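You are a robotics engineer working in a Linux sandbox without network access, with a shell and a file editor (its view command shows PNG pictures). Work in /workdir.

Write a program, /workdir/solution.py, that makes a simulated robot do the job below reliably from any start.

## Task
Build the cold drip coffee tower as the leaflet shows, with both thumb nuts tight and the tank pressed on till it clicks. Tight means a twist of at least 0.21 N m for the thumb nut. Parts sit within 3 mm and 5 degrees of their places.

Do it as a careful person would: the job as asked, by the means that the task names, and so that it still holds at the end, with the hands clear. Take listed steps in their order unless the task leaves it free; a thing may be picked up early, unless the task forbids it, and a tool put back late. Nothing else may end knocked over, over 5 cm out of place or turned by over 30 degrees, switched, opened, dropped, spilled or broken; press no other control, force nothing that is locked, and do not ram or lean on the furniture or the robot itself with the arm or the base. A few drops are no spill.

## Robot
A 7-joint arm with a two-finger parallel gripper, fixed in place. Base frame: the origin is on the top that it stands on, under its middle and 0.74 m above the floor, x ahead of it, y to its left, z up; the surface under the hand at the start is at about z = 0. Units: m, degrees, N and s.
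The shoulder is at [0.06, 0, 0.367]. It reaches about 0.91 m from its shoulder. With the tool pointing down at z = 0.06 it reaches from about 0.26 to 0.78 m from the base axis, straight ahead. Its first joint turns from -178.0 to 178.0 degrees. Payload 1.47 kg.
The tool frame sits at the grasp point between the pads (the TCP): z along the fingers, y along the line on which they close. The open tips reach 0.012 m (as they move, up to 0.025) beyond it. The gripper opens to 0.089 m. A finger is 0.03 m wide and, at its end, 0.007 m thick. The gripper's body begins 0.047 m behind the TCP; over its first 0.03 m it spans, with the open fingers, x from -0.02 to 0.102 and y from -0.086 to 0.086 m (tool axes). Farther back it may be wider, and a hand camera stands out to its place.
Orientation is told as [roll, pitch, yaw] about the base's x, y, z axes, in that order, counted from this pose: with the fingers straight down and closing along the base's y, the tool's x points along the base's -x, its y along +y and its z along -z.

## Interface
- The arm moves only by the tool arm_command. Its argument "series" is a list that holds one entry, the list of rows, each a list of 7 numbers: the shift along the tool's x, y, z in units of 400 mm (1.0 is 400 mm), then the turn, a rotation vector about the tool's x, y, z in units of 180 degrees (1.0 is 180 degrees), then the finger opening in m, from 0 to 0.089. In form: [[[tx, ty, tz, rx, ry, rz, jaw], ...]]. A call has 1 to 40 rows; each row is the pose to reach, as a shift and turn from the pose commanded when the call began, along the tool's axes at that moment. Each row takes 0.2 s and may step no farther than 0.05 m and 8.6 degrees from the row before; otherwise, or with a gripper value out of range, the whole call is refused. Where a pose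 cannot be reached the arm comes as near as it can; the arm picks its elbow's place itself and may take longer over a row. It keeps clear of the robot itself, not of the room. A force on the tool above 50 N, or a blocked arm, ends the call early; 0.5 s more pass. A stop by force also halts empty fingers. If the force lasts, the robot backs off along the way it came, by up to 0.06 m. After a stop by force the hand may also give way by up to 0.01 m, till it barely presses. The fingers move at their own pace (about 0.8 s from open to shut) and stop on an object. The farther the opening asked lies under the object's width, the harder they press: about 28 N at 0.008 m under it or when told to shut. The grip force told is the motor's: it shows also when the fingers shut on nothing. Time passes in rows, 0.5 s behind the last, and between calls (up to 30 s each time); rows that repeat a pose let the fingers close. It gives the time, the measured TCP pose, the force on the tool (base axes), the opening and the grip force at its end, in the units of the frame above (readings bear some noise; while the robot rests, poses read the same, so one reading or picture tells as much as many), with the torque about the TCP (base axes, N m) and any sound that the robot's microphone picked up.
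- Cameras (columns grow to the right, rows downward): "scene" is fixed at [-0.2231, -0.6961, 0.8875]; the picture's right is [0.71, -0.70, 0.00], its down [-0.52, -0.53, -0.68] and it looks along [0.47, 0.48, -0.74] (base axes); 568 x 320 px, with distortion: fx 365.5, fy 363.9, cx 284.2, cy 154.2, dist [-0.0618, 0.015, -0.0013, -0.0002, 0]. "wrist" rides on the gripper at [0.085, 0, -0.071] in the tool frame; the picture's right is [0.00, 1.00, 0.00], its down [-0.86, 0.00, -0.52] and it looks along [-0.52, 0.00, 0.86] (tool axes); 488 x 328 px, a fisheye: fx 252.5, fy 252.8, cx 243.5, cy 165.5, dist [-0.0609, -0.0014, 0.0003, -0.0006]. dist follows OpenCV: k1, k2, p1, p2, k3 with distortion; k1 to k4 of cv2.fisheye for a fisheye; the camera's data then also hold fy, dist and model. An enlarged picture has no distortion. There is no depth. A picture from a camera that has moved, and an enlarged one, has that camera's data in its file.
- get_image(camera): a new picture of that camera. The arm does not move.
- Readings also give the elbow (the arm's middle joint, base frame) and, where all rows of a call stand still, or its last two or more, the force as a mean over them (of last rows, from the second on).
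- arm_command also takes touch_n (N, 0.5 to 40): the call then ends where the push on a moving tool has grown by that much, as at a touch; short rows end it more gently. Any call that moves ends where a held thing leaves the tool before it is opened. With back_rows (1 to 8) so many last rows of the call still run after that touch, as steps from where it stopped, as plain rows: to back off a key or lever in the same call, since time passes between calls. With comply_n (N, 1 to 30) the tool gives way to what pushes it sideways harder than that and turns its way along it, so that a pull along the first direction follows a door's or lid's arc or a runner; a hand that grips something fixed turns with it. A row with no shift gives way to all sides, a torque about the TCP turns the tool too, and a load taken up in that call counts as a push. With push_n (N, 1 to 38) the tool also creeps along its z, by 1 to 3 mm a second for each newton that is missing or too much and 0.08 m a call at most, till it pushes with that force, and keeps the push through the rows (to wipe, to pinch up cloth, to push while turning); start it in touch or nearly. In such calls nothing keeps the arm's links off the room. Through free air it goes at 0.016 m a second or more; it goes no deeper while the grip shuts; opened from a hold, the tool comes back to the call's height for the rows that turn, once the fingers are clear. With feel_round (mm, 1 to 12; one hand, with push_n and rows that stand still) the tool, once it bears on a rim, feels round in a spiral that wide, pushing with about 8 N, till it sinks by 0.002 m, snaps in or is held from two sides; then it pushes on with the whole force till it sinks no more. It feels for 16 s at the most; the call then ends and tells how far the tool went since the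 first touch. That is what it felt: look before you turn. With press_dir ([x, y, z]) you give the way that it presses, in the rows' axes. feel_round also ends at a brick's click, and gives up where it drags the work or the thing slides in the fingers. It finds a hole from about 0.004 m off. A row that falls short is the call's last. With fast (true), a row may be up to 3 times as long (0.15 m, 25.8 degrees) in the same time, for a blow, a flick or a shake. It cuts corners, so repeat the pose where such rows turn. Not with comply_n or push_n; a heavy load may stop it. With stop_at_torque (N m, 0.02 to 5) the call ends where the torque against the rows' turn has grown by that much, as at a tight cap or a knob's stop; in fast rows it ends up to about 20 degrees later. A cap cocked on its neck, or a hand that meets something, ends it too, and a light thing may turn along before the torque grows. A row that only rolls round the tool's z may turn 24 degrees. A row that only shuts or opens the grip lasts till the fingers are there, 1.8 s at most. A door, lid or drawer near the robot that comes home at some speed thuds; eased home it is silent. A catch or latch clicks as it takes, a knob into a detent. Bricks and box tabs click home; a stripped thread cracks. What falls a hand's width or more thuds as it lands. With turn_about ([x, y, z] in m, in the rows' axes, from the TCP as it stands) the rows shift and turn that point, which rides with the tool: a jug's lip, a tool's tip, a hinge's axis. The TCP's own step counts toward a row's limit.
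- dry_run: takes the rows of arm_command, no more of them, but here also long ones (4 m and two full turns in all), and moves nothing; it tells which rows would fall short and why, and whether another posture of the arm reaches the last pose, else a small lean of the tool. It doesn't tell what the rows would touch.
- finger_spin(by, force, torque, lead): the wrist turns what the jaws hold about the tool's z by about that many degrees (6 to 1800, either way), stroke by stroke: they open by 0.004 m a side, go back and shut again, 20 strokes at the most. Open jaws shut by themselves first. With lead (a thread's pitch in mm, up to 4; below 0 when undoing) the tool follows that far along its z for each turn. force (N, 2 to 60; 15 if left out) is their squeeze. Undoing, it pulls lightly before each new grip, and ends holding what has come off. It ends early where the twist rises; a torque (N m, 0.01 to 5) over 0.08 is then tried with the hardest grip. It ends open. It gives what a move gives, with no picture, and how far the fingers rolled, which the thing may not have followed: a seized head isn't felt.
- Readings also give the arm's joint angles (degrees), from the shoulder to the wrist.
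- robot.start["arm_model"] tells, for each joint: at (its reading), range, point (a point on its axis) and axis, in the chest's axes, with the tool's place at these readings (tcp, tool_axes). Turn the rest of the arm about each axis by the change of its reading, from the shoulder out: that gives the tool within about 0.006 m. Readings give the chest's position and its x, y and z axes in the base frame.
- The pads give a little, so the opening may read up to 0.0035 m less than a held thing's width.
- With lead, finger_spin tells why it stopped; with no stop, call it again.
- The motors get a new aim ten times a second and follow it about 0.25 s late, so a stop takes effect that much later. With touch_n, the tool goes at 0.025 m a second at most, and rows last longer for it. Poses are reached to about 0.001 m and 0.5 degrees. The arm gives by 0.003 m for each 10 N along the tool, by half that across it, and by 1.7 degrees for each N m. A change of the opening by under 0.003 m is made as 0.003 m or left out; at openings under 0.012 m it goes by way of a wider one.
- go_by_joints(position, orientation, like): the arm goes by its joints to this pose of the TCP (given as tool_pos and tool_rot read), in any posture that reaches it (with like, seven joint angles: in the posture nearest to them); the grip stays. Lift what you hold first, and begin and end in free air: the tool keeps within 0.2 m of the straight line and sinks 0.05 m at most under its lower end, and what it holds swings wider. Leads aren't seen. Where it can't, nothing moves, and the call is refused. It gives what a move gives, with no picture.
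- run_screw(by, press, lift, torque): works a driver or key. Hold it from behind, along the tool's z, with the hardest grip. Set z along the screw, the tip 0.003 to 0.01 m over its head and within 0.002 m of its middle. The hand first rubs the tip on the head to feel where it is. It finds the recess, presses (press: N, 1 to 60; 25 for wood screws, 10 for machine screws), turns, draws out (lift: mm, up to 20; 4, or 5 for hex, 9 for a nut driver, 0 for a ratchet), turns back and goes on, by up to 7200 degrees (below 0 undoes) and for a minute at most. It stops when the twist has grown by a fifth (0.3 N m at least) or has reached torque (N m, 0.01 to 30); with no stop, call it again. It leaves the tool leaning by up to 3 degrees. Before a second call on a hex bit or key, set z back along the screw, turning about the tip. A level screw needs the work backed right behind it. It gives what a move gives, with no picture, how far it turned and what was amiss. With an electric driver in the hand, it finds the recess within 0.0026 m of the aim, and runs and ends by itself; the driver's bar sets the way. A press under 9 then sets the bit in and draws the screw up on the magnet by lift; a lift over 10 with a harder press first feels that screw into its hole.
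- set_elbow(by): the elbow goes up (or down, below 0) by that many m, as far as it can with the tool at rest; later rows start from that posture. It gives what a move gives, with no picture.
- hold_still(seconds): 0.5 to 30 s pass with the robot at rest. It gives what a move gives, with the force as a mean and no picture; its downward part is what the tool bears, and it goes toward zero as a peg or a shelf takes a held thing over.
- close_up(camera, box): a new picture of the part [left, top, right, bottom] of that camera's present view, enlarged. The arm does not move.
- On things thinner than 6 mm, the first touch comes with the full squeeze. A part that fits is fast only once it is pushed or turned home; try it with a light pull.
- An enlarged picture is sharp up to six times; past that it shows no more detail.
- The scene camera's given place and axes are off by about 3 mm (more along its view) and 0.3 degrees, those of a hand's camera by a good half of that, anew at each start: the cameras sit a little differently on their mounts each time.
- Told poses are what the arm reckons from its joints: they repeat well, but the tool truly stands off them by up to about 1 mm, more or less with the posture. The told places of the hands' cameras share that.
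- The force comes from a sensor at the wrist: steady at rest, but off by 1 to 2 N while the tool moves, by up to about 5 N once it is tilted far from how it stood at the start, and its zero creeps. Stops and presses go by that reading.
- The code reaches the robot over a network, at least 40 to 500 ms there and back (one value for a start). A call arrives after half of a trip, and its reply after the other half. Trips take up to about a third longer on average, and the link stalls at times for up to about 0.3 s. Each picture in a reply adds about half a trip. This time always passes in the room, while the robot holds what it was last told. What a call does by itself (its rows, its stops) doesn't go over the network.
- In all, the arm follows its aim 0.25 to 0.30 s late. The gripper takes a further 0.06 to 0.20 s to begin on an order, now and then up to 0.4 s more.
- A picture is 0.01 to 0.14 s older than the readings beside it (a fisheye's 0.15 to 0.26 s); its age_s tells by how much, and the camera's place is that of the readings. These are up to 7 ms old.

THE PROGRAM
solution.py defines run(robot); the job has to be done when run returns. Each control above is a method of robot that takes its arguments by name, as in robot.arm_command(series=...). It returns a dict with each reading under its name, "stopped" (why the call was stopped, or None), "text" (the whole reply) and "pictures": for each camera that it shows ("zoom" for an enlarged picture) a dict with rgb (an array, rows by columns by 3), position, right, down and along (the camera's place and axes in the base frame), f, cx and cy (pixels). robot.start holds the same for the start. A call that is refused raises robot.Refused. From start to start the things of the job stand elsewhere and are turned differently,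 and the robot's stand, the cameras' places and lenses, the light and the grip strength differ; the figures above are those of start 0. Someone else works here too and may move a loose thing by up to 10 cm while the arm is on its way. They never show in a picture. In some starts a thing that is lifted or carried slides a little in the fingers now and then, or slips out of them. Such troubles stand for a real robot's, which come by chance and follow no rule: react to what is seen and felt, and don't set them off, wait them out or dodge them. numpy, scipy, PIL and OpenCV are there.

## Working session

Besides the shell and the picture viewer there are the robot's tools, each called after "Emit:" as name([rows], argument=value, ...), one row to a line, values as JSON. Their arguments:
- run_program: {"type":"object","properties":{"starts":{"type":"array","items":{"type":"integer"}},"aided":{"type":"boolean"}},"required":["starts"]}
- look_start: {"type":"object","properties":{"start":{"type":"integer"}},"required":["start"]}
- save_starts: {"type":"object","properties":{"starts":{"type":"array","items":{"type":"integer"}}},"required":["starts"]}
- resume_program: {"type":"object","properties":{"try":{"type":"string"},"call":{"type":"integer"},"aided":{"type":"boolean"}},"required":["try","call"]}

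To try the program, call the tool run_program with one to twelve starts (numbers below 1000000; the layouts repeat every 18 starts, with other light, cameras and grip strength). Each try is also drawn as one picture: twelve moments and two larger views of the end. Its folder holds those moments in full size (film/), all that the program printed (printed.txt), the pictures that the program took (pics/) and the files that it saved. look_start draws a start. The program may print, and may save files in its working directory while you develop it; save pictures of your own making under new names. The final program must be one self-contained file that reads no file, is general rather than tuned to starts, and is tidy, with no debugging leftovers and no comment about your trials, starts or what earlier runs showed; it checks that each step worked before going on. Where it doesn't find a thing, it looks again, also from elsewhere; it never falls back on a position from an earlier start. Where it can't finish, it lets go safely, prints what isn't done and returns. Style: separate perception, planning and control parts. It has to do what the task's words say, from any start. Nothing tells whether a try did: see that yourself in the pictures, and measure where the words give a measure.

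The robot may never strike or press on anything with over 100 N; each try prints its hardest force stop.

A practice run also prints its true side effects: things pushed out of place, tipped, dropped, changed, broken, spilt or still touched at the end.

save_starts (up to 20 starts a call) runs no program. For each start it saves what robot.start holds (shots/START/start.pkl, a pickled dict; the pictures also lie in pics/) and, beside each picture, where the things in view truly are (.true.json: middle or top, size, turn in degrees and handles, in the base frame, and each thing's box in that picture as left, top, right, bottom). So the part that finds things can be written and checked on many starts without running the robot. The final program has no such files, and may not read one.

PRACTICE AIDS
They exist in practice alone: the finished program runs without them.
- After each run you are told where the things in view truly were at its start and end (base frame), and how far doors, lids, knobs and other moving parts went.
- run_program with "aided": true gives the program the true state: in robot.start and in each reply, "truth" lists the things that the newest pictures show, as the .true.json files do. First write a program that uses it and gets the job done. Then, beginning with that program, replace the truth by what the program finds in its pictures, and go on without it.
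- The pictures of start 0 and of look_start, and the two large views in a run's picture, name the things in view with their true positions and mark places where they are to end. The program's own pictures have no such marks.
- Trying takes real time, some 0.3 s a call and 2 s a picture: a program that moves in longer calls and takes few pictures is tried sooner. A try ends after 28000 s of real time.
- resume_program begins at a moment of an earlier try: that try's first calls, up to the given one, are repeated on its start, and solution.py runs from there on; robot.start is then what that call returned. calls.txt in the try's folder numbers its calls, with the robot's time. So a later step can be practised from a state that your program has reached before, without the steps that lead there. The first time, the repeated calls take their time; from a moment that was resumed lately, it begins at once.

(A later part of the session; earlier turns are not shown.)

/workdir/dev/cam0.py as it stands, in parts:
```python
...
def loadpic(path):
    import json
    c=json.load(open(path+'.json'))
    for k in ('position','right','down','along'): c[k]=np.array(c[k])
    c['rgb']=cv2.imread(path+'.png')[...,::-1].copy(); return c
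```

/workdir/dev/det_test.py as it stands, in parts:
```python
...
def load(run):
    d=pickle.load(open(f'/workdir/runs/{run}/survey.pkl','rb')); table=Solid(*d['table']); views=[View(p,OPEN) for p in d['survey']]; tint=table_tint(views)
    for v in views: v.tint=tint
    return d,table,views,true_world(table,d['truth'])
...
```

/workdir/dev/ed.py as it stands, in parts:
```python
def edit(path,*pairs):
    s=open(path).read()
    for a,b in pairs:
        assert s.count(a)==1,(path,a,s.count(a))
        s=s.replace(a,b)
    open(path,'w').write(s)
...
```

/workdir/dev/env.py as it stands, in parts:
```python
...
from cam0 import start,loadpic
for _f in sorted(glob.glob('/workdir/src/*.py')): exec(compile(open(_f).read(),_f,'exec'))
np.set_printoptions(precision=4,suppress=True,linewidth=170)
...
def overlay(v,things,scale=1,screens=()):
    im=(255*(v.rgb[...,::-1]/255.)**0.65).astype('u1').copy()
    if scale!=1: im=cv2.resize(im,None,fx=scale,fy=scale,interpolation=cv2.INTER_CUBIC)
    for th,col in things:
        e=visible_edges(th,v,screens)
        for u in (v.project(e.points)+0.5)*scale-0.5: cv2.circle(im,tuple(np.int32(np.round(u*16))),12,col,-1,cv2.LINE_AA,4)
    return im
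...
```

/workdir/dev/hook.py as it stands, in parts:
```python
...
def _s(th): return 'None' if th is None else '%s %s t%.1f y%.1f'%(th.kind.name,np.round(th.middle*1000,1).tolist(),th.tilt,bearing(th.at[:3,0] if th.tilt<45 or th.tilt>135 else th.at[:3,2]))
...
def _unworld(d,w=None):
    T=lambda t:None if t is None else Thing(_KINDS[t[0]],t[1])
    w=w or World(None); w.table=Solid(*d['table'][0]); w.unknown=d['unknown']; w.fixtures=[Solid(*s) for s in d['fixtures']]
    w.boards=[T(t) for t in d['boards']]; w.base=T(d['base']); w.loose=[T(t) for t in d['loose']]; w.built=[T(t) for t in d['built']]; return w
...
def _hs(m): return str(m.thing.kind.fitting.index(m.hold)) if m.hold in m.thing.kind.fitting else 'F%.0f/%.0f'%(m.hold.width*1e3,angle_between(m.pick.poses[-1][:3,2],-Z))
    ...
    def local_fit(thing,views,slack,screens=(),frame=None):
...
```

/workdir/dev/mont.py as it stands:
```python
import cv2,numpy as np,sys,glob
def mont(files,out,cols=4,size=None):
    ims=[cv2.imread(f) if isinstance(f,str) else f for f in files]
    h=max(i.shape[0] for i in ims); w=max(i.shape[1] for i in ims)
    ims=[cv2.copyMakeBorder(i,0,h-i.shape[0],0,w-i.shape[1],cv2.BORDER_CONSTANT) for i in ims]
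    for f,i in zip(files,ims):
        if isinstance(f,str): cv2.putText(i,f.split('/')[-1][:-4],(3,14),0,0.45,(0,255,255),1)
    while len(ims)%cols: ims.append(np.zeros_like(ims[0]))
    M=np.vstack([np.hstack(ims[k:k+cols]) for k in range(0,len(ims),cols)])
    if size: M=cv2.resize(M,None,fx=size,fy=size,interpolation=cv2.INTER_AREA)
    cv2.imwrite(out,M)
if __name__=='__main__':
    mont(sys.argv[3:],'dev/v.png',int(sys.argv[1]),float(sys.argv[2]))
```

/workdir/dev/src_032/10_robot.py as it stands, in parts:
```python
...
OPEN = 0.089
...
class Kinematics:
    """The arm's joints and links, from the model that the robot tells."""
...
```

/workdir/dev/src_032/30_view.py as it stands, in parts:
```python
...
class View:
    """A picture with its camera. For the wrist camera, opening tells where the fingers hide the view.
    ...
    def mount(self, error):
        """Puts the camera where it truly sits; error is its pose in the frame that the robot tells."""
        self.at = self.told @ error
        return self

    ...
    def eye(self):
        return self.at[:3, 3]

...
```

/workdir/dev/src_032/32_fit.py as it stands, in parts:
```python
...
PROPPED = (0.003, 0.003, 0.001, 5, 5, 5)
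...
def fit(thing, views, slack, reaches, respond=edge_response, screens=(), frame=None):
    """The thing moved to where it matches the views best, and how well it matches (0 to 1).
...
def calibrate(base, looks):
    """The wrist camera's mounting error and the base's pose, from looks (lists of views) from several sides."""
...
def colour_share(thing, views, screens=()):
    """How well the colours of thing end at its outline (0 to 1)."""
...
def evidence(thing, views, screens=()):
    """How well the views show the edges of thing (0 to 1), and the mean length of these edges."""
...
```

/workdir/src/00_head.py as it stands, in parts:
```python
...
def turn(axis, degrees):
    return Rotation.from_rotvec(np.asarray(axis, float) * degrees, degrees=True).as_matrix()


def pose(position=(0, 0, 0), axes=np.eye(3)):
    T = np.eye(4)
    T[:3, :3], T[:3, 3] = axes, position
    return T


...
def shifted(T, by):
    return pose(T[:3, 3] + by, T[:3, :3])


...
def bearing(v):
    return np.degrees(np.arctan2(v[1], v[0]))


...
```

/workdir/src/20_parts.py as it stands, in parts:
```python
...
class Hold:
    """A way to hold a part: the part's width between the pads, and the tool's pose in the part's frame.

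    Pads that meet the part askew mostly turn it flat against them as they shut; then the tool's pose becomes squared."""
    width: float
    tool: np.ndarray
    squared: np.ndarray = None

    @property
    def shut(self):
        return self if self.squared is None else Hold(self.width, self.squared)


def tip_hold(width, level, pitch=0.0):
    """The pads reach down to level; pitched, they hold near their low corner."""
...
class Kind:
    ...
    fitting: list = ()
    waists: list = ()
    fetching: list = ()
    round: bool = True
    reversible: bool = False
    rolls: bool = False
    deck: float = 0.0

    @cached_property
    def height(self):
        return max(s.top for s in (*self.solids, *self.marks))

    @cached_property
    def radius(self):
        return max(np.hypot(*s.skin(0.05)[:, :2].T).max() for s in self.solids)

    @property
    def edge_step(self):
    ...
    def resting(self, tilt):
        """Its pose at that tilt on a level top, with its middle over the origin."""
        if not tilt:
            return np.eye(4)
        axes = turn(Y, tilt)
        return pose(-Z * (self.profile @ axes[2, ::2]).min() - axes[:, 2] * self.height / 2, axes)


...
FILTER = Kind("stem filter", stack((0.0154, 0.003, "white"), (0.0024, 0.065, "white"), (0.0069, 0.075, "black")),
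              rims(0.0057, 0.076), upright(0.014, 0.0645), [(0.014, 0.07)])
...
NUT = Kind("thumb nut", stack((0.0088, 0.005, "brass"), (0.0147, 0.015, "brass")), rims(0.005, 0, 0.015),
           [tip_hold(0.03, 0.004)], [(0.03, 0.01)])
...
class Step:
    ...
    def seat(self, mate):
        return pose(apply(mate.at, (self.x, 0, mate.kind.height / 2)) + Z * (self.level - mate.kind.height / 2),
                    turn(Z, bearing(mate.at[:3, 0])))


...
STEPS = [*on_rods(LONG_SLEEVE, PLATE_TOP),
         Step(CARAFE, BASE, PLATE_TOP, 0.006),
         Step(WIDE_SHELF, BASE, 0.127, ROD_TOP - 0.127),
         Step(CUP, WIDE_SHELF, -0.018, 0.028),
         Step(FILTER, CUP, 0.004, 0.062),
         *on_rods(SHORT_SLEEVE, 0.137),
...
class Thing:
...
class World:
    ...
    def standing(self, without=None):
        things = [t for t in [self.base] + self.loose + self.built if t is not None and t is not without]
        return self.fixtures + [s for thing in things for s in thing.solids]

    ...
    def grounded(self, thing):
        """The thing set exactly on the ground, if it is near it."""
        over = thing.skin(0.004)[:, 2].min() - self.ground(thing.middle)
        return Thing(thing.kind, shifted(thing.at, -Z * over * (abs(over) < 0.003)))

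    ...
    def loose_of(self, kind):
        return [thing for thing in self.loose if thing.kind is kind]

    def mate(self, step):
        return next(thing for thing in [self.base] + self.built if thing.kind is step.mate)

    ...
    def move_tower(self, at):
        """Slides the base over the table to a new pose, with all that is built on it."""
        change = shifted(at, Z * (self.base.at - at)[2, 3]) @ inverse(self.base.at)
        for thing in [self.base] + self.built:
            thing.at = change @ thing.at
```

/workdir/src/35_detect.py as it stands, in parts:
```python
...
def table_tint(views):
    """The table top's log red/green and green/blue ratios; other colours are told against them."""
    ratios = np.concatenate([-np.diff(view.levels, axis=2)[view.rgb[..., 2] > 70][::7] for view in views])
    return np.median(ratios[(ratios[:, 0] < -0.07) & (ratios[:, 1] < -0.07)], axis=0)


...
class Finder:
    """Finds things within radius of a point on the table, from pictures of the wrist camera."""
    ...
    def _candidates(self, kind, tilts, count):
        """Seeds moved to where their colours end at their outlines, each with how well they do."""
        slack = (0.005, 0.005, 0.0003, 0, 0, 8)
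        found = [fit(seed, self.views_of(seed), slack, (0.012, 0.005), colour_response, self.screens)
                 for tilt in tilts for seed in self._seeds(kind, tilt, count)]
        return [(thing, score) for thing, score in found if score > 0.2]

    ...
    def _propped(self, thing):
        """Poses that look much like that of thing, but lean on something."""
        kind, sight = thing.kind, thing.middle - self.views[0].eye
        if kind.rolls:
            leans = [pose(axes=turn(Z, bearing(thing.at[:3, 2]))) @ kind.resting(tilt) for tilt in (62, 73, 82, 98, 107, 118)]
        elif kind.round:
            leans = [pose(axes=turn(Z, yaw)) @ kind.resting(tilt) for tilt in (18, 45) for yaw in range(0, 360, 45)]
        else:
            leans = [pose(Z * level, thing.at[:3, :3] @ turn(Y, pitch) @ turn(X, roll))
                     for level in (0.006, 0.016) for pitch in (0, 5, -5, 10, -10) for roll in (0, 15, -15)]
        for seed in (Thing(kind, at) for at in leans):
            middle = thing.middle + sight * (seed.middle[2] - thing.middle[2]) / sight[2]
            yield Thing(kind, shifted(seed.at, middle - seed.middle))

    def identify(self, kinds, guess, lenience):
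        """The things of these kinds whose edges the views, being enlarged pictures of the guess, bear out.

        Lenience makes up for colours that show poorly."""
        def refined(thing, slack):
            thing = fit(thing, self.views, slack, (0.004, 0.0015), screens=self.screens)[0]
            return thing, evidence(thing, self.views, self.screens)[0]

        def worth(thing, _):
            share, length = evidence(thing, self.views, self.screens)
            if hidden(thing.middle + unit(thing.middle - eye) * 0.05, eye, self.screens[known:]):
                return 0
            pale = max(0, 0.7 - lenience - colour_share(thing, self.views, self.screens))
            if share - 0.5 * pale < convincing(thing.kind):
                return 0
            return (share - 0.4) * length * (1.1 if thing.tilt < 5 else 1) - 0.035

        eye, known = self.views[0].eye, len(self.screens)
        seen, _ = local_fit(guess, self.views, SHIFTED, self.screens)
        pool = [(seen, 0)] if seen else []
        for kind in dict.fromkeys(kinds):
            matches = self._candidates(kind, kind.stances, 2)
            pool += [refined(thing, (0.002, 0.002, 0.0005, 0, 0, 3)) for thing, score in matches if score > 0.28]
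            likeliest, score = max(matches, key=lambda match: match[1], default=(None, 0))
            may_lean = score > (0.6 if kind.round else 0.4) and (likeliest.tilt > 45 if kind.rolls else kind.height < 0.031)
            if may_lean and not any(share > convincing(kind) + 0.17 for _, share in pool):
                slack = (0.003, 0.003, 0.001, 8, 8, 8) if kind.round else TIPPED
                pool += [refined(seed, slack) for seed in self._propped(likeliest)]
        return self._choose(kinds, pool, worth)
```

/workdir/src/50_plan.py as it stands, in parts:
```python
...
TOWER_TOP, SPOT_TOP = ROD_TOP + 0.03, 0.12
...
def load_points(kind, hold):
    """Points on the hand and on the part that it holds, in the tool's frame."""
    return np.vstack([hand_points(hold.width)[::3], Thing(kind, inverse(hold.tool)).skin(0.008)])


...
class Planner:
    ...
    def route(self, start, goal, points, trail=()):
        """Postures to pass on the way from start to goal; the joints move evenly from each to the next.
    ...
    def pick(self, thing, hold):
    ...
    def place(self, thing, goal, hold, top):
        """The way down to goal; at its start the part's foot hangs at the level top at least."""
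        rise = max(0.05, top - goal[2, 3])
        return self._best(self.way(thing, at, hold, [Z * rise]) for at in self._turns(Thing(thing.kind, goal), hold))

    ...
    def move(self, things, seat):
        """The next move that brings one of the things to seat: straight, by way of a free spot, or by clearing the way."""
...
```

View /workdir/runs/035_start183/film.png

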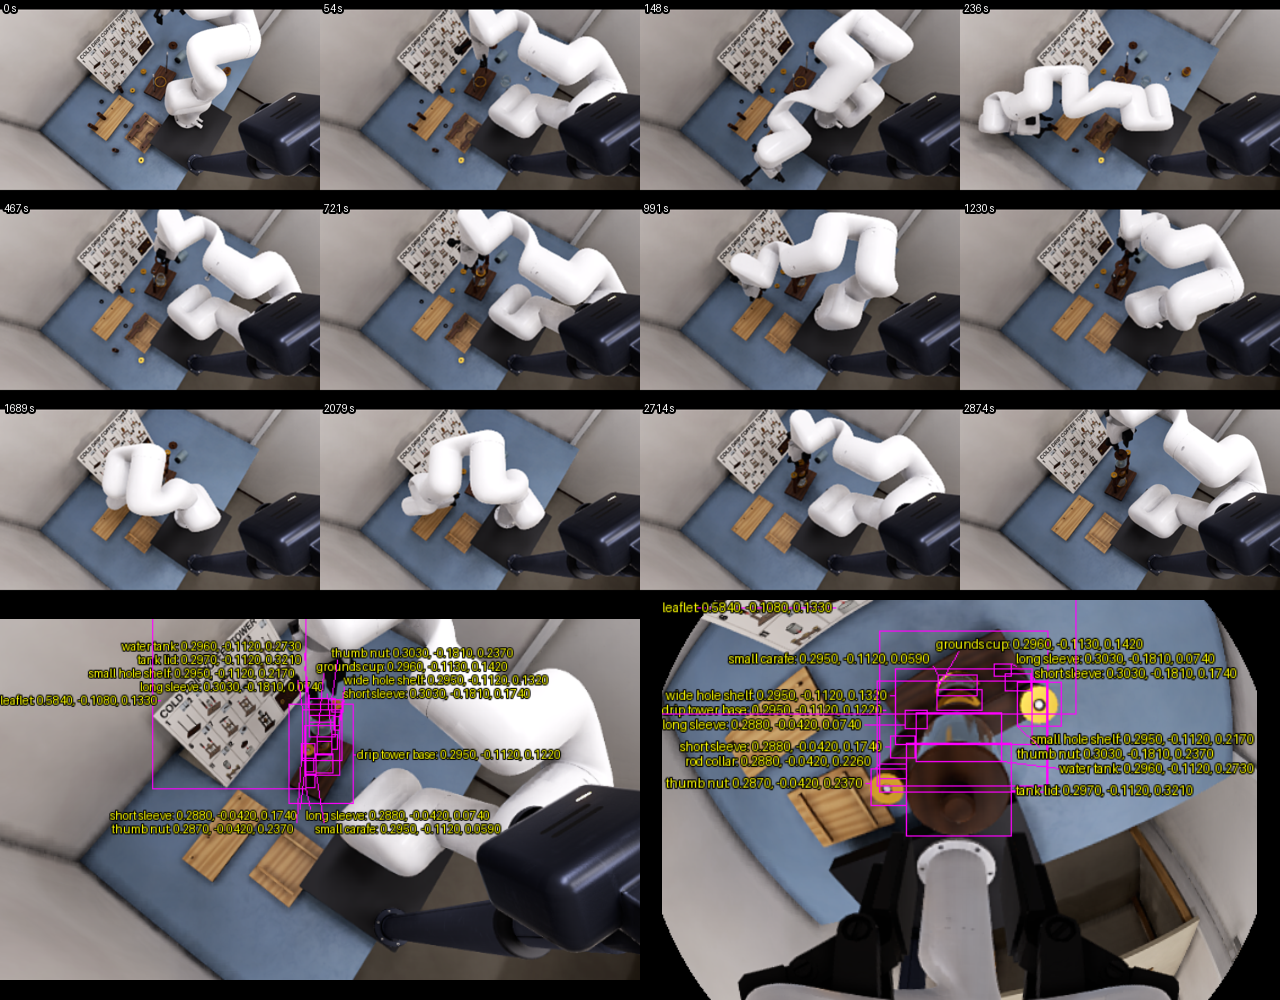

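```bash
cd /workdir; cat > /tmp/a.py <<'E'
exec(open('/workdir/dev/env.py').read())
def st(run,n):
    d=pickle.load(open(f'/workdir/runs/{run}/state{n:02d}.pkl','rb')); w=_unworld(d['world']); return w,Planner(Kinematics(d['start']),w),d
w,p,d=st('027_start151',5)
print(p.kinematics.range.T)
f=w.loose_of(FILTER)[0]
R=turn(Z,bearing(np.array([-0.8,-0.6,0])))
f.at=pose((0.4886+0.8*0.033,0.3171+0.6*0.033,0),R)@FILTER.resting(97)
step=STEPS[5]
m=p.move([f],step.seat(w.mate(step)))
print(_s(m.thing),_hs(m),m.pick.joints,m.pick.poses[-1],_s(Thing(FILTER,m.spot)))
way=p.place(f,m.spot,m.hold.shut,SPOT_TOP); print(way.joints,way.poses[0])
print(p.route(m.pick.joints,way.joints,load_points(FILTER,m.hold)))
E
export OMP_NUM_THREADS=1 OPENBLAS_NUM_THREADS=1; python3 /tmp/a.py
cat > /tmp/b.py <<'E'
import re,glob,numpy as np
np.set_printoptions(precision=0,suppress=True,linewidth=200)
Q=[]
for f in glob.glob('/workdir/runs/0[23]*/log.txt'):
    for l in open(f):
        if 'go_by_joints' in l and 'REFUSED' not in l:
            m=re.findall(r'\[([-\d., ]+)\]',l)
            q=[x for x in m if x.count(',')==6]
            if len(q)==2: Q.append([[float(v) for v in x.split(',')] for x in q])
Q=np.array(Q); print(Q.shape); np.save('/tmp/Q.npy',Q)
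for p in (0,0.1,1,50,99,99.9,100): print(p,np.percentile(Q[:,1],p,axis=0))
d=np.abs(Q[:,0]-Q[:,1]).max(1); print(np.percentile(d,[50,90,99,99.9,100]))
for k in np.argsort(-d)[:8]: print(Q[k,0],Q[k,1])
print('high J6'); 
for k in np.argsort(-Q[:,1,5])[:8]: print(Q[k,0],Q[k,1])
E
python3 /tmp/b.py
```

```text
[[-171.  -112.  -171.    38.  -115.   -35.  -160. ]
 [ 171.   114.   171.   179.5  115.   174.   160. ]]
stem filter [515.0, 336.9, 11.4] t97.0 y-143.1 F14/30 [ 35.8322  20.4264   0.     140.0677  -2.9359 -10.4994   1.9789] [[ 0.6928  0.6     0.4     0.4846]
 [ 0.5196 -0.8     0.3     0.3141]
 [ 0.5     0.     -0.866   0.0306]
 [ 0.      0.      0.      1.    ]] stem filter [520.0, 340.0, 38.0] t0.0 y126.5
[ 58.7403  65.7511   0.      53.7627 -50.0104 107.0133 -46.4038] [[-0.143   0.9306  0.3369  0.5113]
 [ 0.3636  0.366  -0.8566  0.3621]
 [-0.9205  0.     -0.3907  0.1934]
 [ 0.      0.      0.      1.    ]]
[array([ 32.6092, -11.2462,   3.6205, 125.2797,   1.6635,  35.9559,  -1.6141]), array([ 58.7403,  65.7511,   0.    ,  53.7627, -50.0104, 107.0133, -46.4038])]
(11149, 2, 7)
0 [-158.  -99. -102.   40.  -91.  -16. -161.]
0.1 [-146.  -88.  -70.   45.  -67.    4. -157.]
1 [-122.  -67.  -45.   57.  -44.   28. -149.]
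50 [-22. -12.  -0. 129.  -0.  66.   0.]
99 [ 79.  52.  40. 165.  38. 111. 145.]
99.9 [ 94.  65.  76. 174.  82. 120. 159.]
100 [114.  71. 132. 179. 100. 132. 162.]
[ 1.  5. 18. 35. 56.]
[-76.   0.   0. 102.   0.  78. -55.] [-20.   0. -56. 102.   0.  78. -55.]
[ 16.   0.   0. 102.  -0.  78.  22.] [-34.  -0.  50. 102.   0.  78.  22.]
[ 16.  -0.   0. 102.   0.  78.  22.] [-32.   0.  49. 102.   0.  78.  22.]
[-30.   0.   0. 102.   0.  78.   1.] [ 17.   0. -47. 102.  -0.  78.   0.]
[-30.   0.   0. 102.   0.  78.  16.] [ 16.  -0. -46. 102.  -0.  78.  17.]
[  46.   -7.    5.  145.   12.   40. -102.] [  0. -38. -16. 153. -10.  63. -82.]
[-39. -15.  21. 133.  13.  60.  26.] [  1.  -1.   6. 136.   6.  43.  10.]
[ 18.   0.  -3. 102.  -0.  78.  21.] [-21.   0.  36. 102.  -0.  78.  21.]
high J6
[-10.  32.  -0.  61.  -4. 132.  -5.] [ -9.  32.  -1.  61.  -4. 132.  -6.]
[-96. -42.  26. 127.   8. 127.  85.] [-94. -42.  25. 127.   8. 127.  86.]
[-44.  -1.  45.  86. -11. 126.  33.] [-43.  -0.  44.  86. -11. 126.  33.]
[-60.  20.  -3.  79.  10. 126.  12.] [-60.  20.  -4.  79.  10. 126.  12.]
[-40.  15.  -0.  86.  -7. 124. -10.] [-39.  15.  -2.  86.  -7. 124. -10.]
[-67.   5.  -0.  99.   4. 121.   5.] [-64.   5.  -4.  99.   4. 121.   5.]
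[-10.  31.   0.  73.  -3. 121.  -5.] [ -9.  30.  -1.  73.  -3. 121.  -5.]
[ 53.   9.  -0.  94.   9. 121.  13.] [ 53.   9.   0.  94.   9. 121.  13.]
```

```bash
cd /workdir; ls runs/035_start183/pics | grep png | sort -n | awk -F_ '$1>1000 && $1<1130{printf "%s%s ", $1, substr($2,1,1)}'; cat > /tmp/a.py <<'E'
exec(open('/workdir/dev/env.py').read())
def st(run,n):
    d=pickle.load(open(f'/workdir/runs/{run}/state{n:02d}.pkl','rb')); w=_unworld(d['world']); return w,Planner(Kinematics(d['start']),w),d
P='/workdir/runs/035_start183/pics/'
for f in sorted(glob.glob(P+'1[01]??_zoom.png'))[:22]:
    v=View(loadpic(f[:-4]),0.014); T=v.tool
    print(f[-13:-9],T[:3,3],'x',T[:3,0],'z',T[:3,2])
w,p,d=st('032_start165',12)
print([_s(t) for t in w.loose])
step=STEPS[12]
m=p.move(w.loose_of(NUT),step.seat(w.mate(step)))
print(_s(m.thing),_hs(m),m.pick.joints,m.pick.poses[-1][:3,3])
way=p.place(m.thing,step.seat(w.mate(step)),m.hold.shut,TOWER_TOP); print(way.joints,way.poses[0][:3,3])
print(p.route(m.pick.joints,way.joints,load_points(NUT,m.hold)))
E
export OMP_NUM_THREADS=1 OPENBLAS_NUM_THREADS=1; python3 /tmp/a.py
```

```text
1008z 1012z 1016z 1021z 1033z 1037z 1042z 1047z 1059z 1063z 1067z 1072z 1084z 1088z 1092z 1097z 1110z 1114z 1118z 1123z 1008 [ 0.4    -0.011   0.1495] x [ 0.1817 -0.6851  0.7055] z [ 0.1835 -0.6812 -0.7088]
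1012 [ 0.4009 -0.0106  0.0469] x [ 0.1817 -0.685   0.7055] z [ 0.1835 -0.6813 -0.7087]
1016 [ 0.401  -0.0106  0.0287] x [ 0.1817 -0.6851  0.7055] z [ 0.1832 -0.6813 -0.7088]
1021 [ 0.4006 -0.011   0.1487] x [ 0.1812 -0.6849  0.7058] z [ 0.1831 -0.6817 -0.7084]
1033 [ 0.4004 -0.0111  0.1487] x [ 0.1812 -0.685   0.7057] z [ 0.1832 -0.6815 -0.7085]
1037 [ 0.4005 -0.0109  0.0469] x [ 0.1817 -0.6851  0.7054] z [ 0.1832 -0.6812 -0.7088]
1042 [ 0.4011 -0.0115  0.029 ] x [ 0.1812 -0.6849  0.7058] z [ 0.1834 -0.6816 -0.7085]
1047 [ 0.4004 -0.0113  0.1488] x [ 0.1814 -0.6848  0.7058] z [ 0.1833 -0.6816 -0.7084]
1059 [ 0.4    -0.0112  0.1489] x [ 0.181  -0.6846  0.7061] z [ 0.1836 -0.6818 -0.7082]
1063 [ 0.4011 -0.0106  0.047 ] x [ 0.1814 -0.6848  0.7058] z [ 0.1834 -0.6816 -0.7084]
1067 [ 0.4013 -0.0105  0.0289] x [ 0.1814 -0.6848  0.7058] z [ 0.1837 -0.6815 -0.7084]
1072 [ 0.4008 -0.0106  0.1485] x [ 0.181  -0.6847  0.706 ] z [ 0.1836 -0.6817 -0.7082]
1084 [ 0.4    -0.0113  0.1492] x [ 0.1813 -0.6847  0.706 ] z [ 0.184  -0.6816 -0.7083]
1088 [ 0.4011 -0.0104  0.0466] x [ 0.1814 -0.6851  0.7056] z [ 0.1835 -0.6813 -0.7087]
1092 [ 0.4012 -0.0104  0.0291] x [ 0.1813 -0.6848  0.7059] z [ 0.1833 -0.6817 -0.7084]
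1097 [ 0.4012 -0.0104  0.1489] x [ 0.1815 -0.6847  0.7059] z [ 0.1835 -0.6817 -0.7083]
1110 [ 0.4004 -0.011   0.1486] x [ 0.1814 -0.6849  0.7058] z [ 0.1836 -0.6814 -0.7085]
1114 [ 0.4007 -0.0107  0.0474] x [ 0.1813 -0.685   0.7057] z [ 0.1837 -0.6814 -0.7085]
1118 [ 0.4006 -0.0114  0.029 ] x [ 0.1817 -0.6848  0.7058] z [ 0.1836 -0.6815 -0.7085]
1123 [ 0.4003 -0.0117  0.1486] x [ 0.1813 -0.6849  0.7057] z [ 0.1835 -0.6815 -0.7085]
1135 [ 0.3998 -0.0111  0.1486] x [ 0.1812 -0.6849  0.7058] z [ 0.1835 -0.6816 -0.7085]
1139 [ 0.4    -0.0108  0.0471] x [ 0.1814 -0.6851  0.7055] z [ 0.1835 -0.6812 -0.7087]
['tank [286.5, -321.4, 27.8] t90.0 y-97.0', 'lid [378.9, -374.7, 15.0] t0.0 y-0.0', 'drip valve [418.0, -109.1, 20.0] t0.0 y-0.0', 'thumb nut [130.6, 307.3, 7.5] t0.0 y0.0']
thumb nut [130.6, 307.3, 7.5] t0.0 y0.0 0 [ 77.0573  -2.2747   0.     154.4189   0.0008  27.852  -12.9212] [0.1306 0.3073 0.0284]
[-10.164  -49.3326   0.     159.0158   0.0009  70.3127 -29.802 ] [ 0.2929 -0.0418  0.3086]
[array([-10.164 , -49.3326,   0.    , 159.0158,   0.0009,  70.3127, -29.802 ])]
```

```bash
cd /workdir; cat > /tmp/r187.py <<'E'
exec(open('/workdir/dev/env.py').read())
d=pickle.load(open('/workdir/runs/027_start151/state05.pkl','rb')); w=_unworld(d['world']); p=Planner(Kinematics(d['start']),w)
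P='/workdir/runs/035_start187/pics/'
def V(n,o=OPEN):
    f=glob.glob(P+f'{n:03d}_*.png')[0]; v=View(loadpic(f[:-4]),o); v.tint=tint; return v.mount(err)
tint=None; err=np.eye(4)
tint=table_tint([V(n) for n in (10,21,24,28,31,35,38,42,45,49)])
err,base=calibrate(w.base,[[V(n+k) for k in range(4)] for n in (54,61,68,74)])
print(tint,err[:3,3],_s(base),_s(w.base))
w.move_tower(base.at); w.loose=[t for t in w.loose if t.kind is not FILTER]
E
cat > /tmp/a.py <<'E'
exec(open('/tmp/r187.py').read())
ims=[]
for a,b,c in ((593,598,602),(763,768,772),(1010,1014,1018),(1131,1136,1140)):
    v=V(a); 
    sight=v.at[:3,:3]@np.r_[(v.size/2-v.centre)/v.focal,1]; mid=v.eye+sight*(0.02-v.eye[2])/sight[2]
    g=Thing(FILTER,shifted(FILTER.resting(97),mid*(1,1,0)))
    fs=Finder(w,[v],mid,0.035).identify([FILTER],g,0.2)
    print(a,[(_s(t),evidence(t,[v],w.standing())) for t in fs])
    if not fs: continue
    t=fs[0]; vb,vc=V(b,0.018),V(c,0.018); sc=w.standing()
    s1,w1=local_fit(t,[vb],PROPPED,sc); print('  far',_s(s1),w1, evidence(s1 or t,[vb],sc), 'on first',evidence(s1 or t,[v],sc))
    s2,w2=local_fit(t,[vb,vc],PROPPED,sc); print('  both',_s(s2),w2,evidence(s2 or t,[vc],sc))
    s3,w3=local_fit(t,[vc],PROPPED,sc); print('  near',_s(s3),w3)
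    s4=fit(s1 or t,[v,vb,vc],(0.004,0.004,0.004,6,6,6),(0.01,0.004,0.002,0.001),screens=sc)[0]; print('  all',_s(s4),[evidence(s4,[x],sc) for x in (v,vb,vc)])
    ims+=[overlay(x,[(t,(0,0,255)),(s4,(0,255,0))],screens=sc) for x in (v,vb,vc)]
mont(ims,'/workdir/dev/v.png',6,0.55)
E
export OMP_NUM_THREADS=1 OPENBLAS_NUM_THREADS=1; python3 /tmp/a.py
```

```text
[-0.2213 -0.2149] [-0.0006  0.0004 -0.0014] base [411.5, -116.7, 121.3] t0.0 y24.4 base [414.6, -117.7, 121.5] t0.0 y24.9
593 [('stem filter [359.6, -62.9, 11.4] t97.0 y-50.0', (np.float64(0.7383519894231905), np.float64(0.23998333333333335)))]
  far stem filter [364.1, -62.2, 11.3] t95.6 y-45.3 0.9324172512043654 (np.float64(0.7319533167037924), np.float64(0.22971666666666668)) on first (np.float64(0.6447445111779937), np.float64(0.2387))
  both None 0.0 (np.float64(0.49090007356190923), np.float64(0.17966666666666667))
  near stem filter [363.6, -59.8, 11.4] t95.3 y-44.0 0.8430437721773193
  all stem filter [364.1, -62.3, 12.4] t88.9 y-45.6 [(np.float64(0.6445115703409634), np.float64(0.2387)), (np.float64(0.769220760593312), np.float64(0.23485)), (np.float64(0.5378576305255143), np.float64(0.20661666666666667))]
763 [('stem filter [363.4, -59.9, 11.4] t97.0 y-42.4', (np.float64(0.7466753658932329), np.float64(0.24255000000000002)))]
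  far stem filter [361.3, -66.1, 11.2] t89.4 y-51.0 1.0979268699420899 (np.float64(0.8488541415172672), np.float64(0.23613333333333333)) on first (np.float64(0.5909495948843316), np.float64(0.23228333333333334))
  both stem filter [361.6, -66.1, 11.7] t90.4 y-51.3 0.9587669637011788 (np.float64(0.642838323202947), np.float64(0.23356666666666667))
  near None 0.0
  all stem filter [361.5, -65.1, 13.1] t83.3 y-49.1 [(np.float64(0.645165275880546), np.float64(0.27335)), (np.float64(0.7389003094325755), np.float64(0.2759166666666667)), (np.float64(0.629185177994722), np.float64(0.231))]
1010 [('stem filter [359.6, -62.6, 11.5] t97.0 y-50.1', (np.float64(0.7299758293645396), np.float64(0.23998333333333335)))]
  far stem filter [360.8, -68.2, 11.5] t88.5 y-52.4 1.0637102959629043 (np.float64(0.8151956267308766), np.float64(0.231)) on first (np.float64(0.6013597966582751), np.float64(0.231))
  both None 0.0 (np.float64(0.43019635377324766), np.float64(0.23741666666666666))
  near None 0.0
  all stem filter [361.6, -67.6, 11.1] t87.7 y-52.4 [(np.float64(0.6676550563391167), np.float64(0.22971666666666668)), (np.float64(0.6982871299243821), np.float64(0.231)), (np.float64(0.525181477100601), np.float64(0.22715000000000002))]
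1131 [('stem filter [359.7, -62.9, 11.5] t97.0 y-50.0', (np.float64(0.7530272755601868), np.float64(0.23998333333333335)))]
  far stem filter [362.0, -64.8, 11.2] t94.7 y-49.7 1.0949026875869652 (np.float64(0.8563167778705509), np.float64(0.23613333333333333)) on first (np.float64(0.687621359828645), np.float64(0.23485))
  both stem filter [362.0, -64.6, 12.1] t94.0 y-49.5 1.0243327000498792 (np.float64(0.7045639553264152), np.float64(0.16683333333333333))
  near stem filter [361.6, -66.7, 11.6] t94.5 y-52.3 0.939548840416506
  all stem filter [365.1, -65.0, 9.0] t88.3 y-48.6 [(np.float64(0.6318544300492214), np.float64(0.23228333333333334)), (np.float64(0.7080026987250383), np.float64(0.2387)), (np.float64(0.6688529469643596), np.float64(0.1925))]
```

View /workdir/dev/v.png

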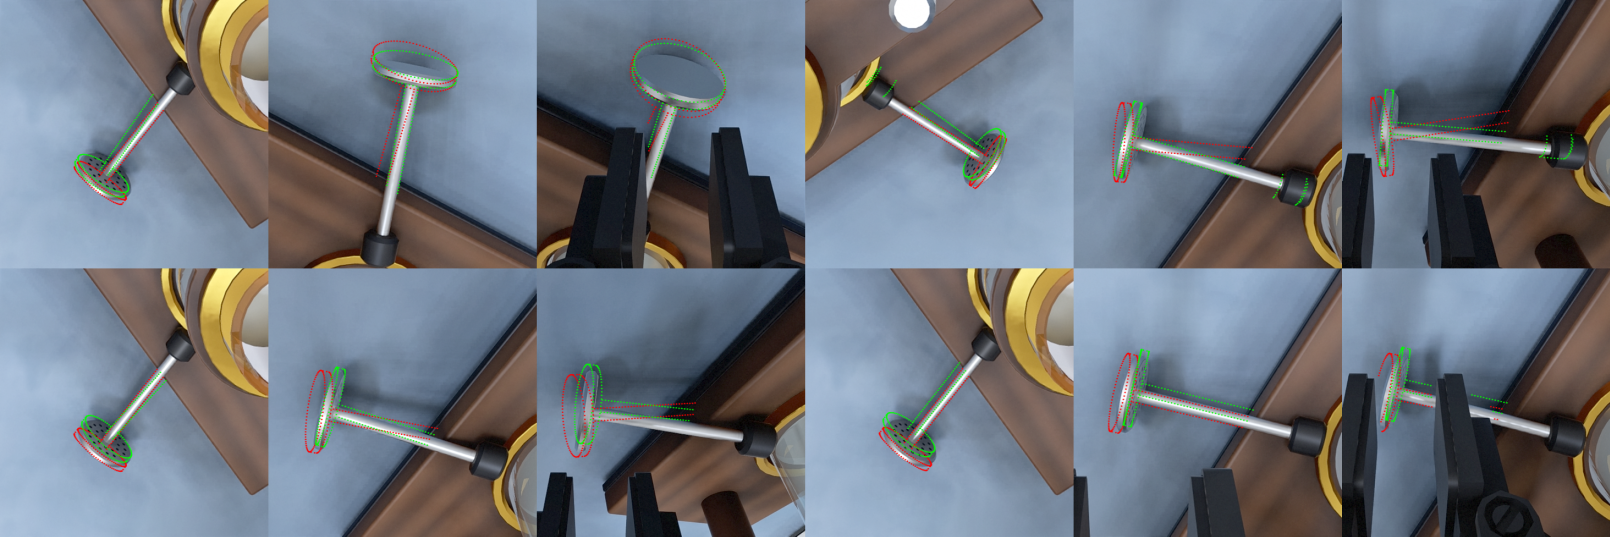

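```bash
cd /workdir; cp -r src dev/src_035; cat dev/ed.py; cat > /tmp/e.py <<'E'
import sys; sys.path.insert(0,'/workdir/dev')
from ed import edit
S='/workdir/src/'
edit(S+'20_parts.py',('''    @cached_property
    def profile(self):''','''    @property
    def slender(self):
        return self.rolls or self.height > 4 * self.radius

    @cached_property
    def profile(self):'''))
edit(S+'35_detect.py',('''        if kind.rolls:
            leans =''','''        if kind.slender:
            leans ='''),
('''            may_lean = score > (0.6 if kind.round else 0.4) and (likeliest.tilt > 45 if kind.rolls else kind.height < 0.031)
''','''            matched = score > (0.6 if kind.round and kind is not FILTER else 0.4)
            may_lean = matched and (likeliest.tilt > 45 if kind.slender else kind.height < 0.031)
'''))
E
python3 /tmp/e.py; cat > /tmp/a.py <<'E'
exec(open('/tmp/r187.py').read())
ims=[]
for a,b,c in ((593,598,602),(763,768,772),(1010,1014,1018),(1131,1136,1140)):
    v=V(a); 
    sight=v.at[:3,:3]@np.r_[(v.size/2-v.centre)/v.focal,1]; mid=v.eye+sight*(0.02-v.eye[2])/sight[2]
    g=Thing(FILTER,shifted(FILTER.resting(97),mid*(1,1,0)))
    print([(_s(t),round(s,2)) for t,s in Finder(w,[v],mid,0.035)._candidates(FILTER,FILTER.stances,2)])
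    fs=Finder(w,[v],mid,0.035).identify([FILTER],g,0.0)
    print(a,[(_s(t),evidence(t,[v],w.standing())) for t in fs])
    if not fs: continue
    t=w.grounded(fs[0]); vb,vc=V(b,0.018),V(c,0.018); sc=w.standing()
    s1,w1=local_fit(t,[vb],PROPPED,sc); print('  far',_s(s1),w1, evidence(s1 or t,[vb],sc), 'on first',evidence(s1 or t,[v],sc))
    s2,w2=local_fit(t,[vb,vc],PROPPED,sc); print('  both',_s(s2),w2,evidence(s2 or t,[vc],sc))
    ims+=[overlay(x,[(t,(0,0,255)),(s2 or t,(0,255,0))],screens=sc) for x in (v,vb,vc)]
    w.loose.append(t)
    try:
        m=p.move([t],STEPS[5].seat(w.mate(STEPS[5]))); print('  move',_hs(m),m.drag,m.spot is not None and _s(Thing(FILTER,m.spot)))
    except Trouble as e: print(e)
    w.loose.remove(t)
mont(ims,'/workdir/dev/v.png',6,0.55)
E
export OMP_NUM_THREADS=1 OPENBLAS_NUM_THREADS=1; python3 /tmp/a.py
```

```text
def edit(path,*pairs):
    s=open(path).read()
    for a,b in pairs:
        assert s.count(a)==1,(path,a,s.count(a))
        s=s.replace(a,b)
    open(path,'w').write(s)
def cut(path,a,b,new):
    s=open(path).read(); i=s.index(a); j=len(s) if b is None else s.index(b,i)
    open(path,'w').write(s[:i]+new+s[j:])
[-0.2213 -0.2149] [-0.0006  0.0004 -0.0014] base [411.5, -116.7, 121.3] t0.0 y24.4 base [414.6, -117.7, 121.5] t0.0 y24.9
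[('stem filter [358.9, -47.6, 38.0] t0.0 y0.0', np.float64(0.28)), ('stem filter [358.0, -61.4, 11.4] t97.0 y-50.7', np.float64(0.55))]
593 []
[('stem filter [338.9, -59.8, 38.0] t0.0 y0.0', np.float64(0.23)), ('stem filter [362.1, -58.2, 11.4] t97.0 y-42.1', np.float64(0.58))]
763 [('stem filter [362.5, -62.1, 21.0] t77.4 y-47.2', (np.float64(0.8181919550086814), np.float64(0.3773)))]
  far stem filter [363.7, -63.3, 21.6] t81.1 y-48.2 1.1550449159150609 (np.float64(0.8689116053065313), np.float64(0.3542)) on first (np.float64(0.5650065873912863), np.float64(0.3785833333333333))
  both stem filter [363.7, -62.8, 22.1] t79.3 y-48.0 1.1442884264311866 (np.float64(0.8812889659928764), np.float64(0.3490666666666667))
the hand cannot get at the stem filter
[('stem filter [359.3, -47.5, 38.0] t0.0 y0.0', np.float64(0.28)), ('stem filter [358.1, -61.1, 11.4] t97.0 y-50.5', np.float64(0.55))]
1010 []
[('stem filter [358.7, -47.3, 38.0] t0.0 y0.0', np.float64(0.28)), ('stem filter [358.2, -61.4, 11.4] t97.0 y-50.4', np.float64(0.55))]
1131 []
```

View /workdir/dev/v.png

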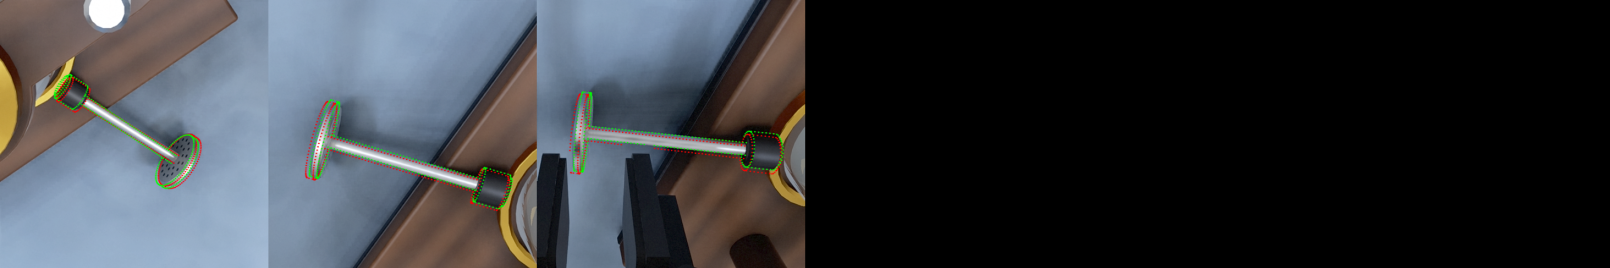

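```bash
cd /workdir; cat > /tmp/a.py <<'E'
exec(open('/tmp/r187.py').read())
ims=[]
for a in (593,763,1010):
    v=V(a); 
    sight=v.at[:3,:3]@np.r_[(v.size/2-v.centre)/v.focal,1]; mid=v.eye+sight*(0.02-v.eye[2])/sight[2]
    F=Finder(w,[v],mid,0.035)
    t=max(F._candidates(FILTER,FILTER.stances,2),key=lambda m:m[1])[0]
    for seed in F._propped(t):
        r=fit(seed,F.views,(0.003,0.003,0.001,8,8,8),(0.004,0.0015),screens=F.screens)[0]
        print(a,_s(seed),'->',_s(r),np.round(evidence(r,F.views,F.screens),2),round(colour_share(r,F.views,F.screens),2))
        if a==593: ims.append(overlay(v,[(r,(0,255,0))],screens=F.screens))
mont(ims,'/workdir/dev/v.png',3,0.8)
E
export OMP_NUM_THREADS=1 OPENBLAS_NUM_THREADS=1; python3 /tmp/a.py
```

```text
[-0.2213 -0.2149] [-0.0006  0.0004 -0.0014] base [411.5, -116.7, 121.3] t0.0 y24.4 base [414.6, -117.7, 121.5] t0.0 y24.9
593 stem filter [363.7, -62.5, 31.4] t62.0 y-50.7 -> stem filter [363.2, -63.8, 31.5] t63.0 y-44.5 [0.57 0.34] 0.34
593 stem filter [362.2, -62.2, 25.8] t73.0 y-50.7 -> stem filter [361.9, -62.5, 25.5] t71.9 y-50.3 [0.59 0.33] 0.42
593 stem filter [360.6, -61.9, 20.5] t82.0 y-50.7 -> stem filter [361.8, -61.8, 20.6] t86.5 y-50.2 [0.63 0.33] 0.49
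593 stem filter [358.2, -61.4, 12.0] t98.0 y-50.7 -> stem filter [359.8, -62.9, 12.1] t97.2 y-50.1 [0.73 0.32] 0.48
593 stem filter [359.8, -61.7, 17.4] t107.0 y-50.7 -> stem filter [361.3, -63.3, 17.4] t117.5 y-54.0 [0.66 0.33] 0.52
593 stem filter [361.5, -62.1, 23.5] t118.0 y-50.7 -> stem filter [364.2, -59.3, 23.5] t117.6 y-51.6 [0.54 0.36] 0.22
763 stem filter [361.0, -63.9, 31.4] t62.0 y-42.1 -> stem filter [362.9, -62.3, 31.5] t60.1 y-43.8 [0.56 0.38] 0.21
763 stem filter [361.3, -62.3, 25.8] t73.0 y-42.1 -> stem filter [360.6, -62.5, 25.9] t72.8 y-49.2 [0.65 0.38] 0.48
763 stem filter [361.6, -60.8, 20.5] t82.0 y-42.1 -> stem filter [362.5, -62.1, 21.0] t77.4 y-47.2 [0.82 0.38] 0.52
763 stem filter [362.1, -58.4, 12.0] t98.0 y-42.1 -> stem filter [362.7, -59.3, 12.0] t94.1 y-43.0 [0.76 0.38] 0.55
763 stem filter [361.8, -59.9, 17.4] t107.0 y-42.1 -> stem filter [361.4, -60.7, 17.4] t106.8 y-41.5 [0.62 0.36] 0.47
763 stem filter [361.5, -61.6, 23.5] t118.0 y-42.1 -> stem filter [363.8, -62.7, 23.7] t116.5 y-40.0 [0.61 0.35] 0.47
1010 stem filter [363.8, -62.2, 31.4] t62.0 y-50.5 -> stem filter [363.9, -63.3, 31.5] t63.4 y-47.5 [0.6  0.34] 0.37
1010 stem filter [362.2, -61.9, 25.8] t73.0 y-50.5 -> stem filter [363.3, -63.4, 25.0] t76.5 y-46.9 [0.75 0.33] 0.48
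1010 stem filter [360.7, -61.6, 20.5] t82.0 y-50.5 -> stem filter [362.1, -63.3, 20.3] t80.1 y-47.5 [0.72 0.33] 0.48
1010 stem filter [358.3, -61.1, 12.0] t98.0 y-50.5 -> stem filter [362.8, -60.6, 11.7] t102.7 y-50.9 [0.55 0.35] 0.21
1010 stem filter [359.9, -61.4, 17.4] t107.0 y-50.5 -> stem filter [363.8, -59.8, 17.1] t110.6 y-50.3 [0.55 0.35] 0.2
1010 stem filter [361.6, -61.8, 23.5] t118.0 y-50.5 -> stem filter [363.2, -63.7, 23.0] t117.8 y-54.1 [0.62 0.33] 0.5
```

View /workdir/dev/v.png

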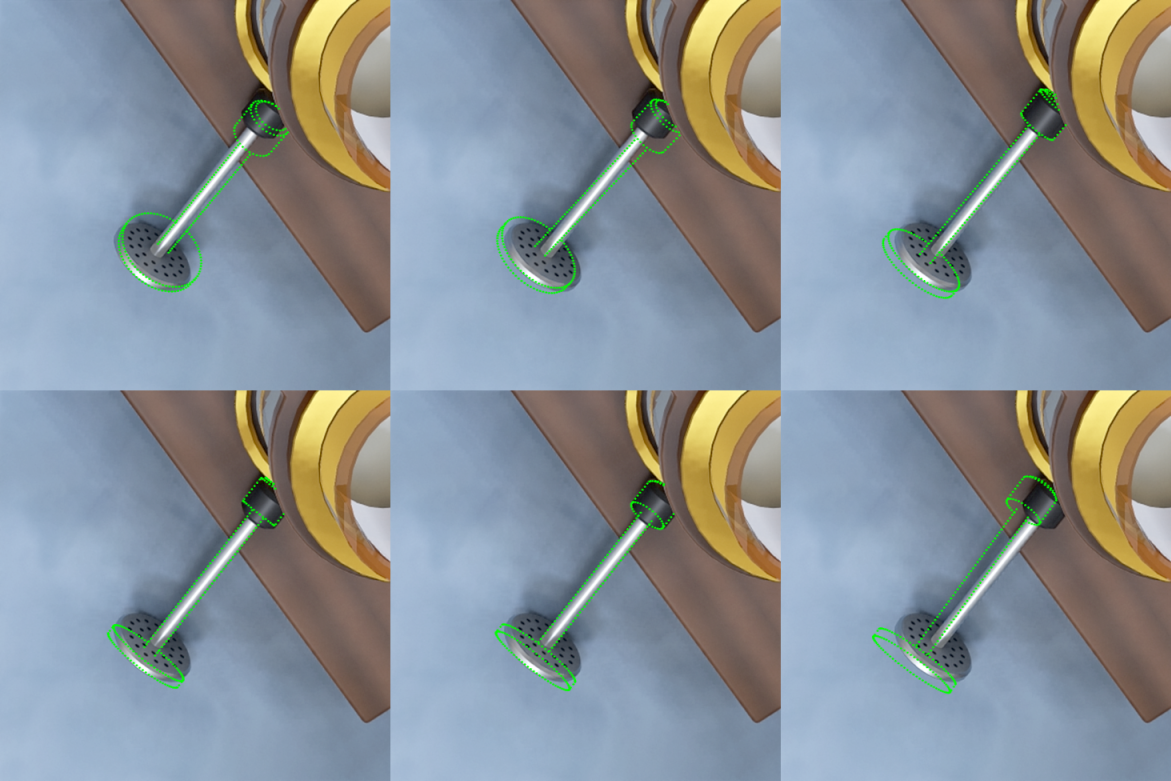

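```bash
cd /workdir; cat > /tmp/a.py <<'E'
exec(open('/tmp/r187.py').read())
import time
for a in (593,763,1010,1131):
    v=V(a); 
    sight=v.at[:3,:3]@np.r_[(v.size/2-v.centre)/v.focal,1]; mid=v.eye+sight*(0.02-v.eye[2])/sight[2]
    F=Finder(w,[v],mid,0.035)
    t=max(F._candidates(FILTER,FILTER.stances,2),key=lambda m:m[1])[0]
    sl=(0.003,0.003,0.001,8,8,8)
    def A(seed): return fit(seed,F.views,sl,(0.004,0.0015),screens=F.screens)[0]
    def B(seed): return A(fit(seed,F.views,sl,(0.006,0.003),colour_response,screens=F.screens)[0])
    def C(seed): return fit(seed,F.views,sl,(0.005,0.004,0.003,0.0015),screens=F.screens)[0]
    def D(seed): return local_fit(seed,F.views,sl,F.screens)[0] or seed
    def E(seed): return A(A(seed))
    for f in (A,B,C,D,E):
        t0=time.time(); rs=[f(s) for s in F._propped(t)]; r=max(rs,key=lambda r:evidence(r,F.views,F.screens)[0])
        print(a,f.__name__,_s(r),np.round(evidence(r,F.views,F.screens),2),round(colour_share(r,F.views,F.screens),2),round(time.time()-t0,1))
E
export OMP_NUM_THREADS=1 OPENBLAS_NUM_THREADS=1; python3 /tmp/a.py
```

```text
[-0.2213 -0.2149] [-0.0006  0.0004 -0.0014] base [411.5, -116.7, 121.3] t0.0 y24.4 base [414.6, -117.7, 121.5] t0.0 y24.9
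593 A stem filter [359.8, -62.9, 12.1] t97.2 y-50.1 [0.73 0.32] 0.48 0.3
593 B stem filter [362.2, -63.5, 20.9] t77.2 y-46.8 [0.81 0.33] 0.48 0.4
593 C stem filter [362.2, -63.5, 21.0] t77.2 y-46.8 [0.82 0.33] 0.48 0.4
593 D stem filter [362.3, -63.5, 21.3] t77.2 y-46.9 [0.81 0.33] 0.48 1.1
593 E stem filter [359.8, -63.0, 11.9] t96.0 y-49.8 [0.73 0.32] 0.48 0.4
763 A stem filter [362.5, -62.1, 21.0] t77.4 y-47.2 [0.82 0.38] 0.52 0.2
763 B stem filter [362.4, -63.0, 24.0] t76.6 y-47.4 [0.8  0.38] 0.51 0.4
763 C stem filter [363.1, -61.9, 18.9] t78.6 y-46.8 [0.81 0.38] 0.5 0.4
763 D stem filter [363.1, -61.9, 19.0] t78.5 y-46.8 [0.82 0.38] 0.5 1.2
763 E stem filter [362.5, -62.3, 21.4] t77.2 y-47.2 [0.82 0.38] 0.51 0.4
1010 A stem filter [363.3, -63.4, 25.0] t76.5 y-46.9 [0.75 0.33] 0.48 0.2
1010 B stem filter [362.7, -64.0, 20.3] t79.9 y-47.4 [0.8  0.32] 0.45 0.4
1010 C stem filter [362.1, -63.2, 20.8] t77.4 y-46.9 [0.8  0.34] 0.49 0.4
1010 D stem filter [362.3, -63.2, 21.2] t77.2 y-46.9 [0.8  0.34] 0.49 1.1
1010 E stem filter [362.0, -63.5, 18.9] t78.4 y-47.1 [0.8  0.33] 0.47 0.4
1131 A stem filter [362.8, -64.4, 20.1] t80.9 y-47.5 [0.81 0.32] 0.44 0.2
1131 B stem filter [362.3, -63.5, 21.0] t77.3 y-46.9 [0.8  0.33] 0.49 0.4
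1131 C stem filter [363.5, -64.1, 24.4] t74.7 y-46.5 [0.78 0.33] 0.47 0.4
1131 D stem filter [362.5, -63.8, 20.7] t76.0 y-46.7 [0.78 0.33] 0.48 1.2
1131 E stem filter [362.7, -64.2, 20.1] t80.0 y-47.4 [0.8  0.32] 0.45 0.4
```

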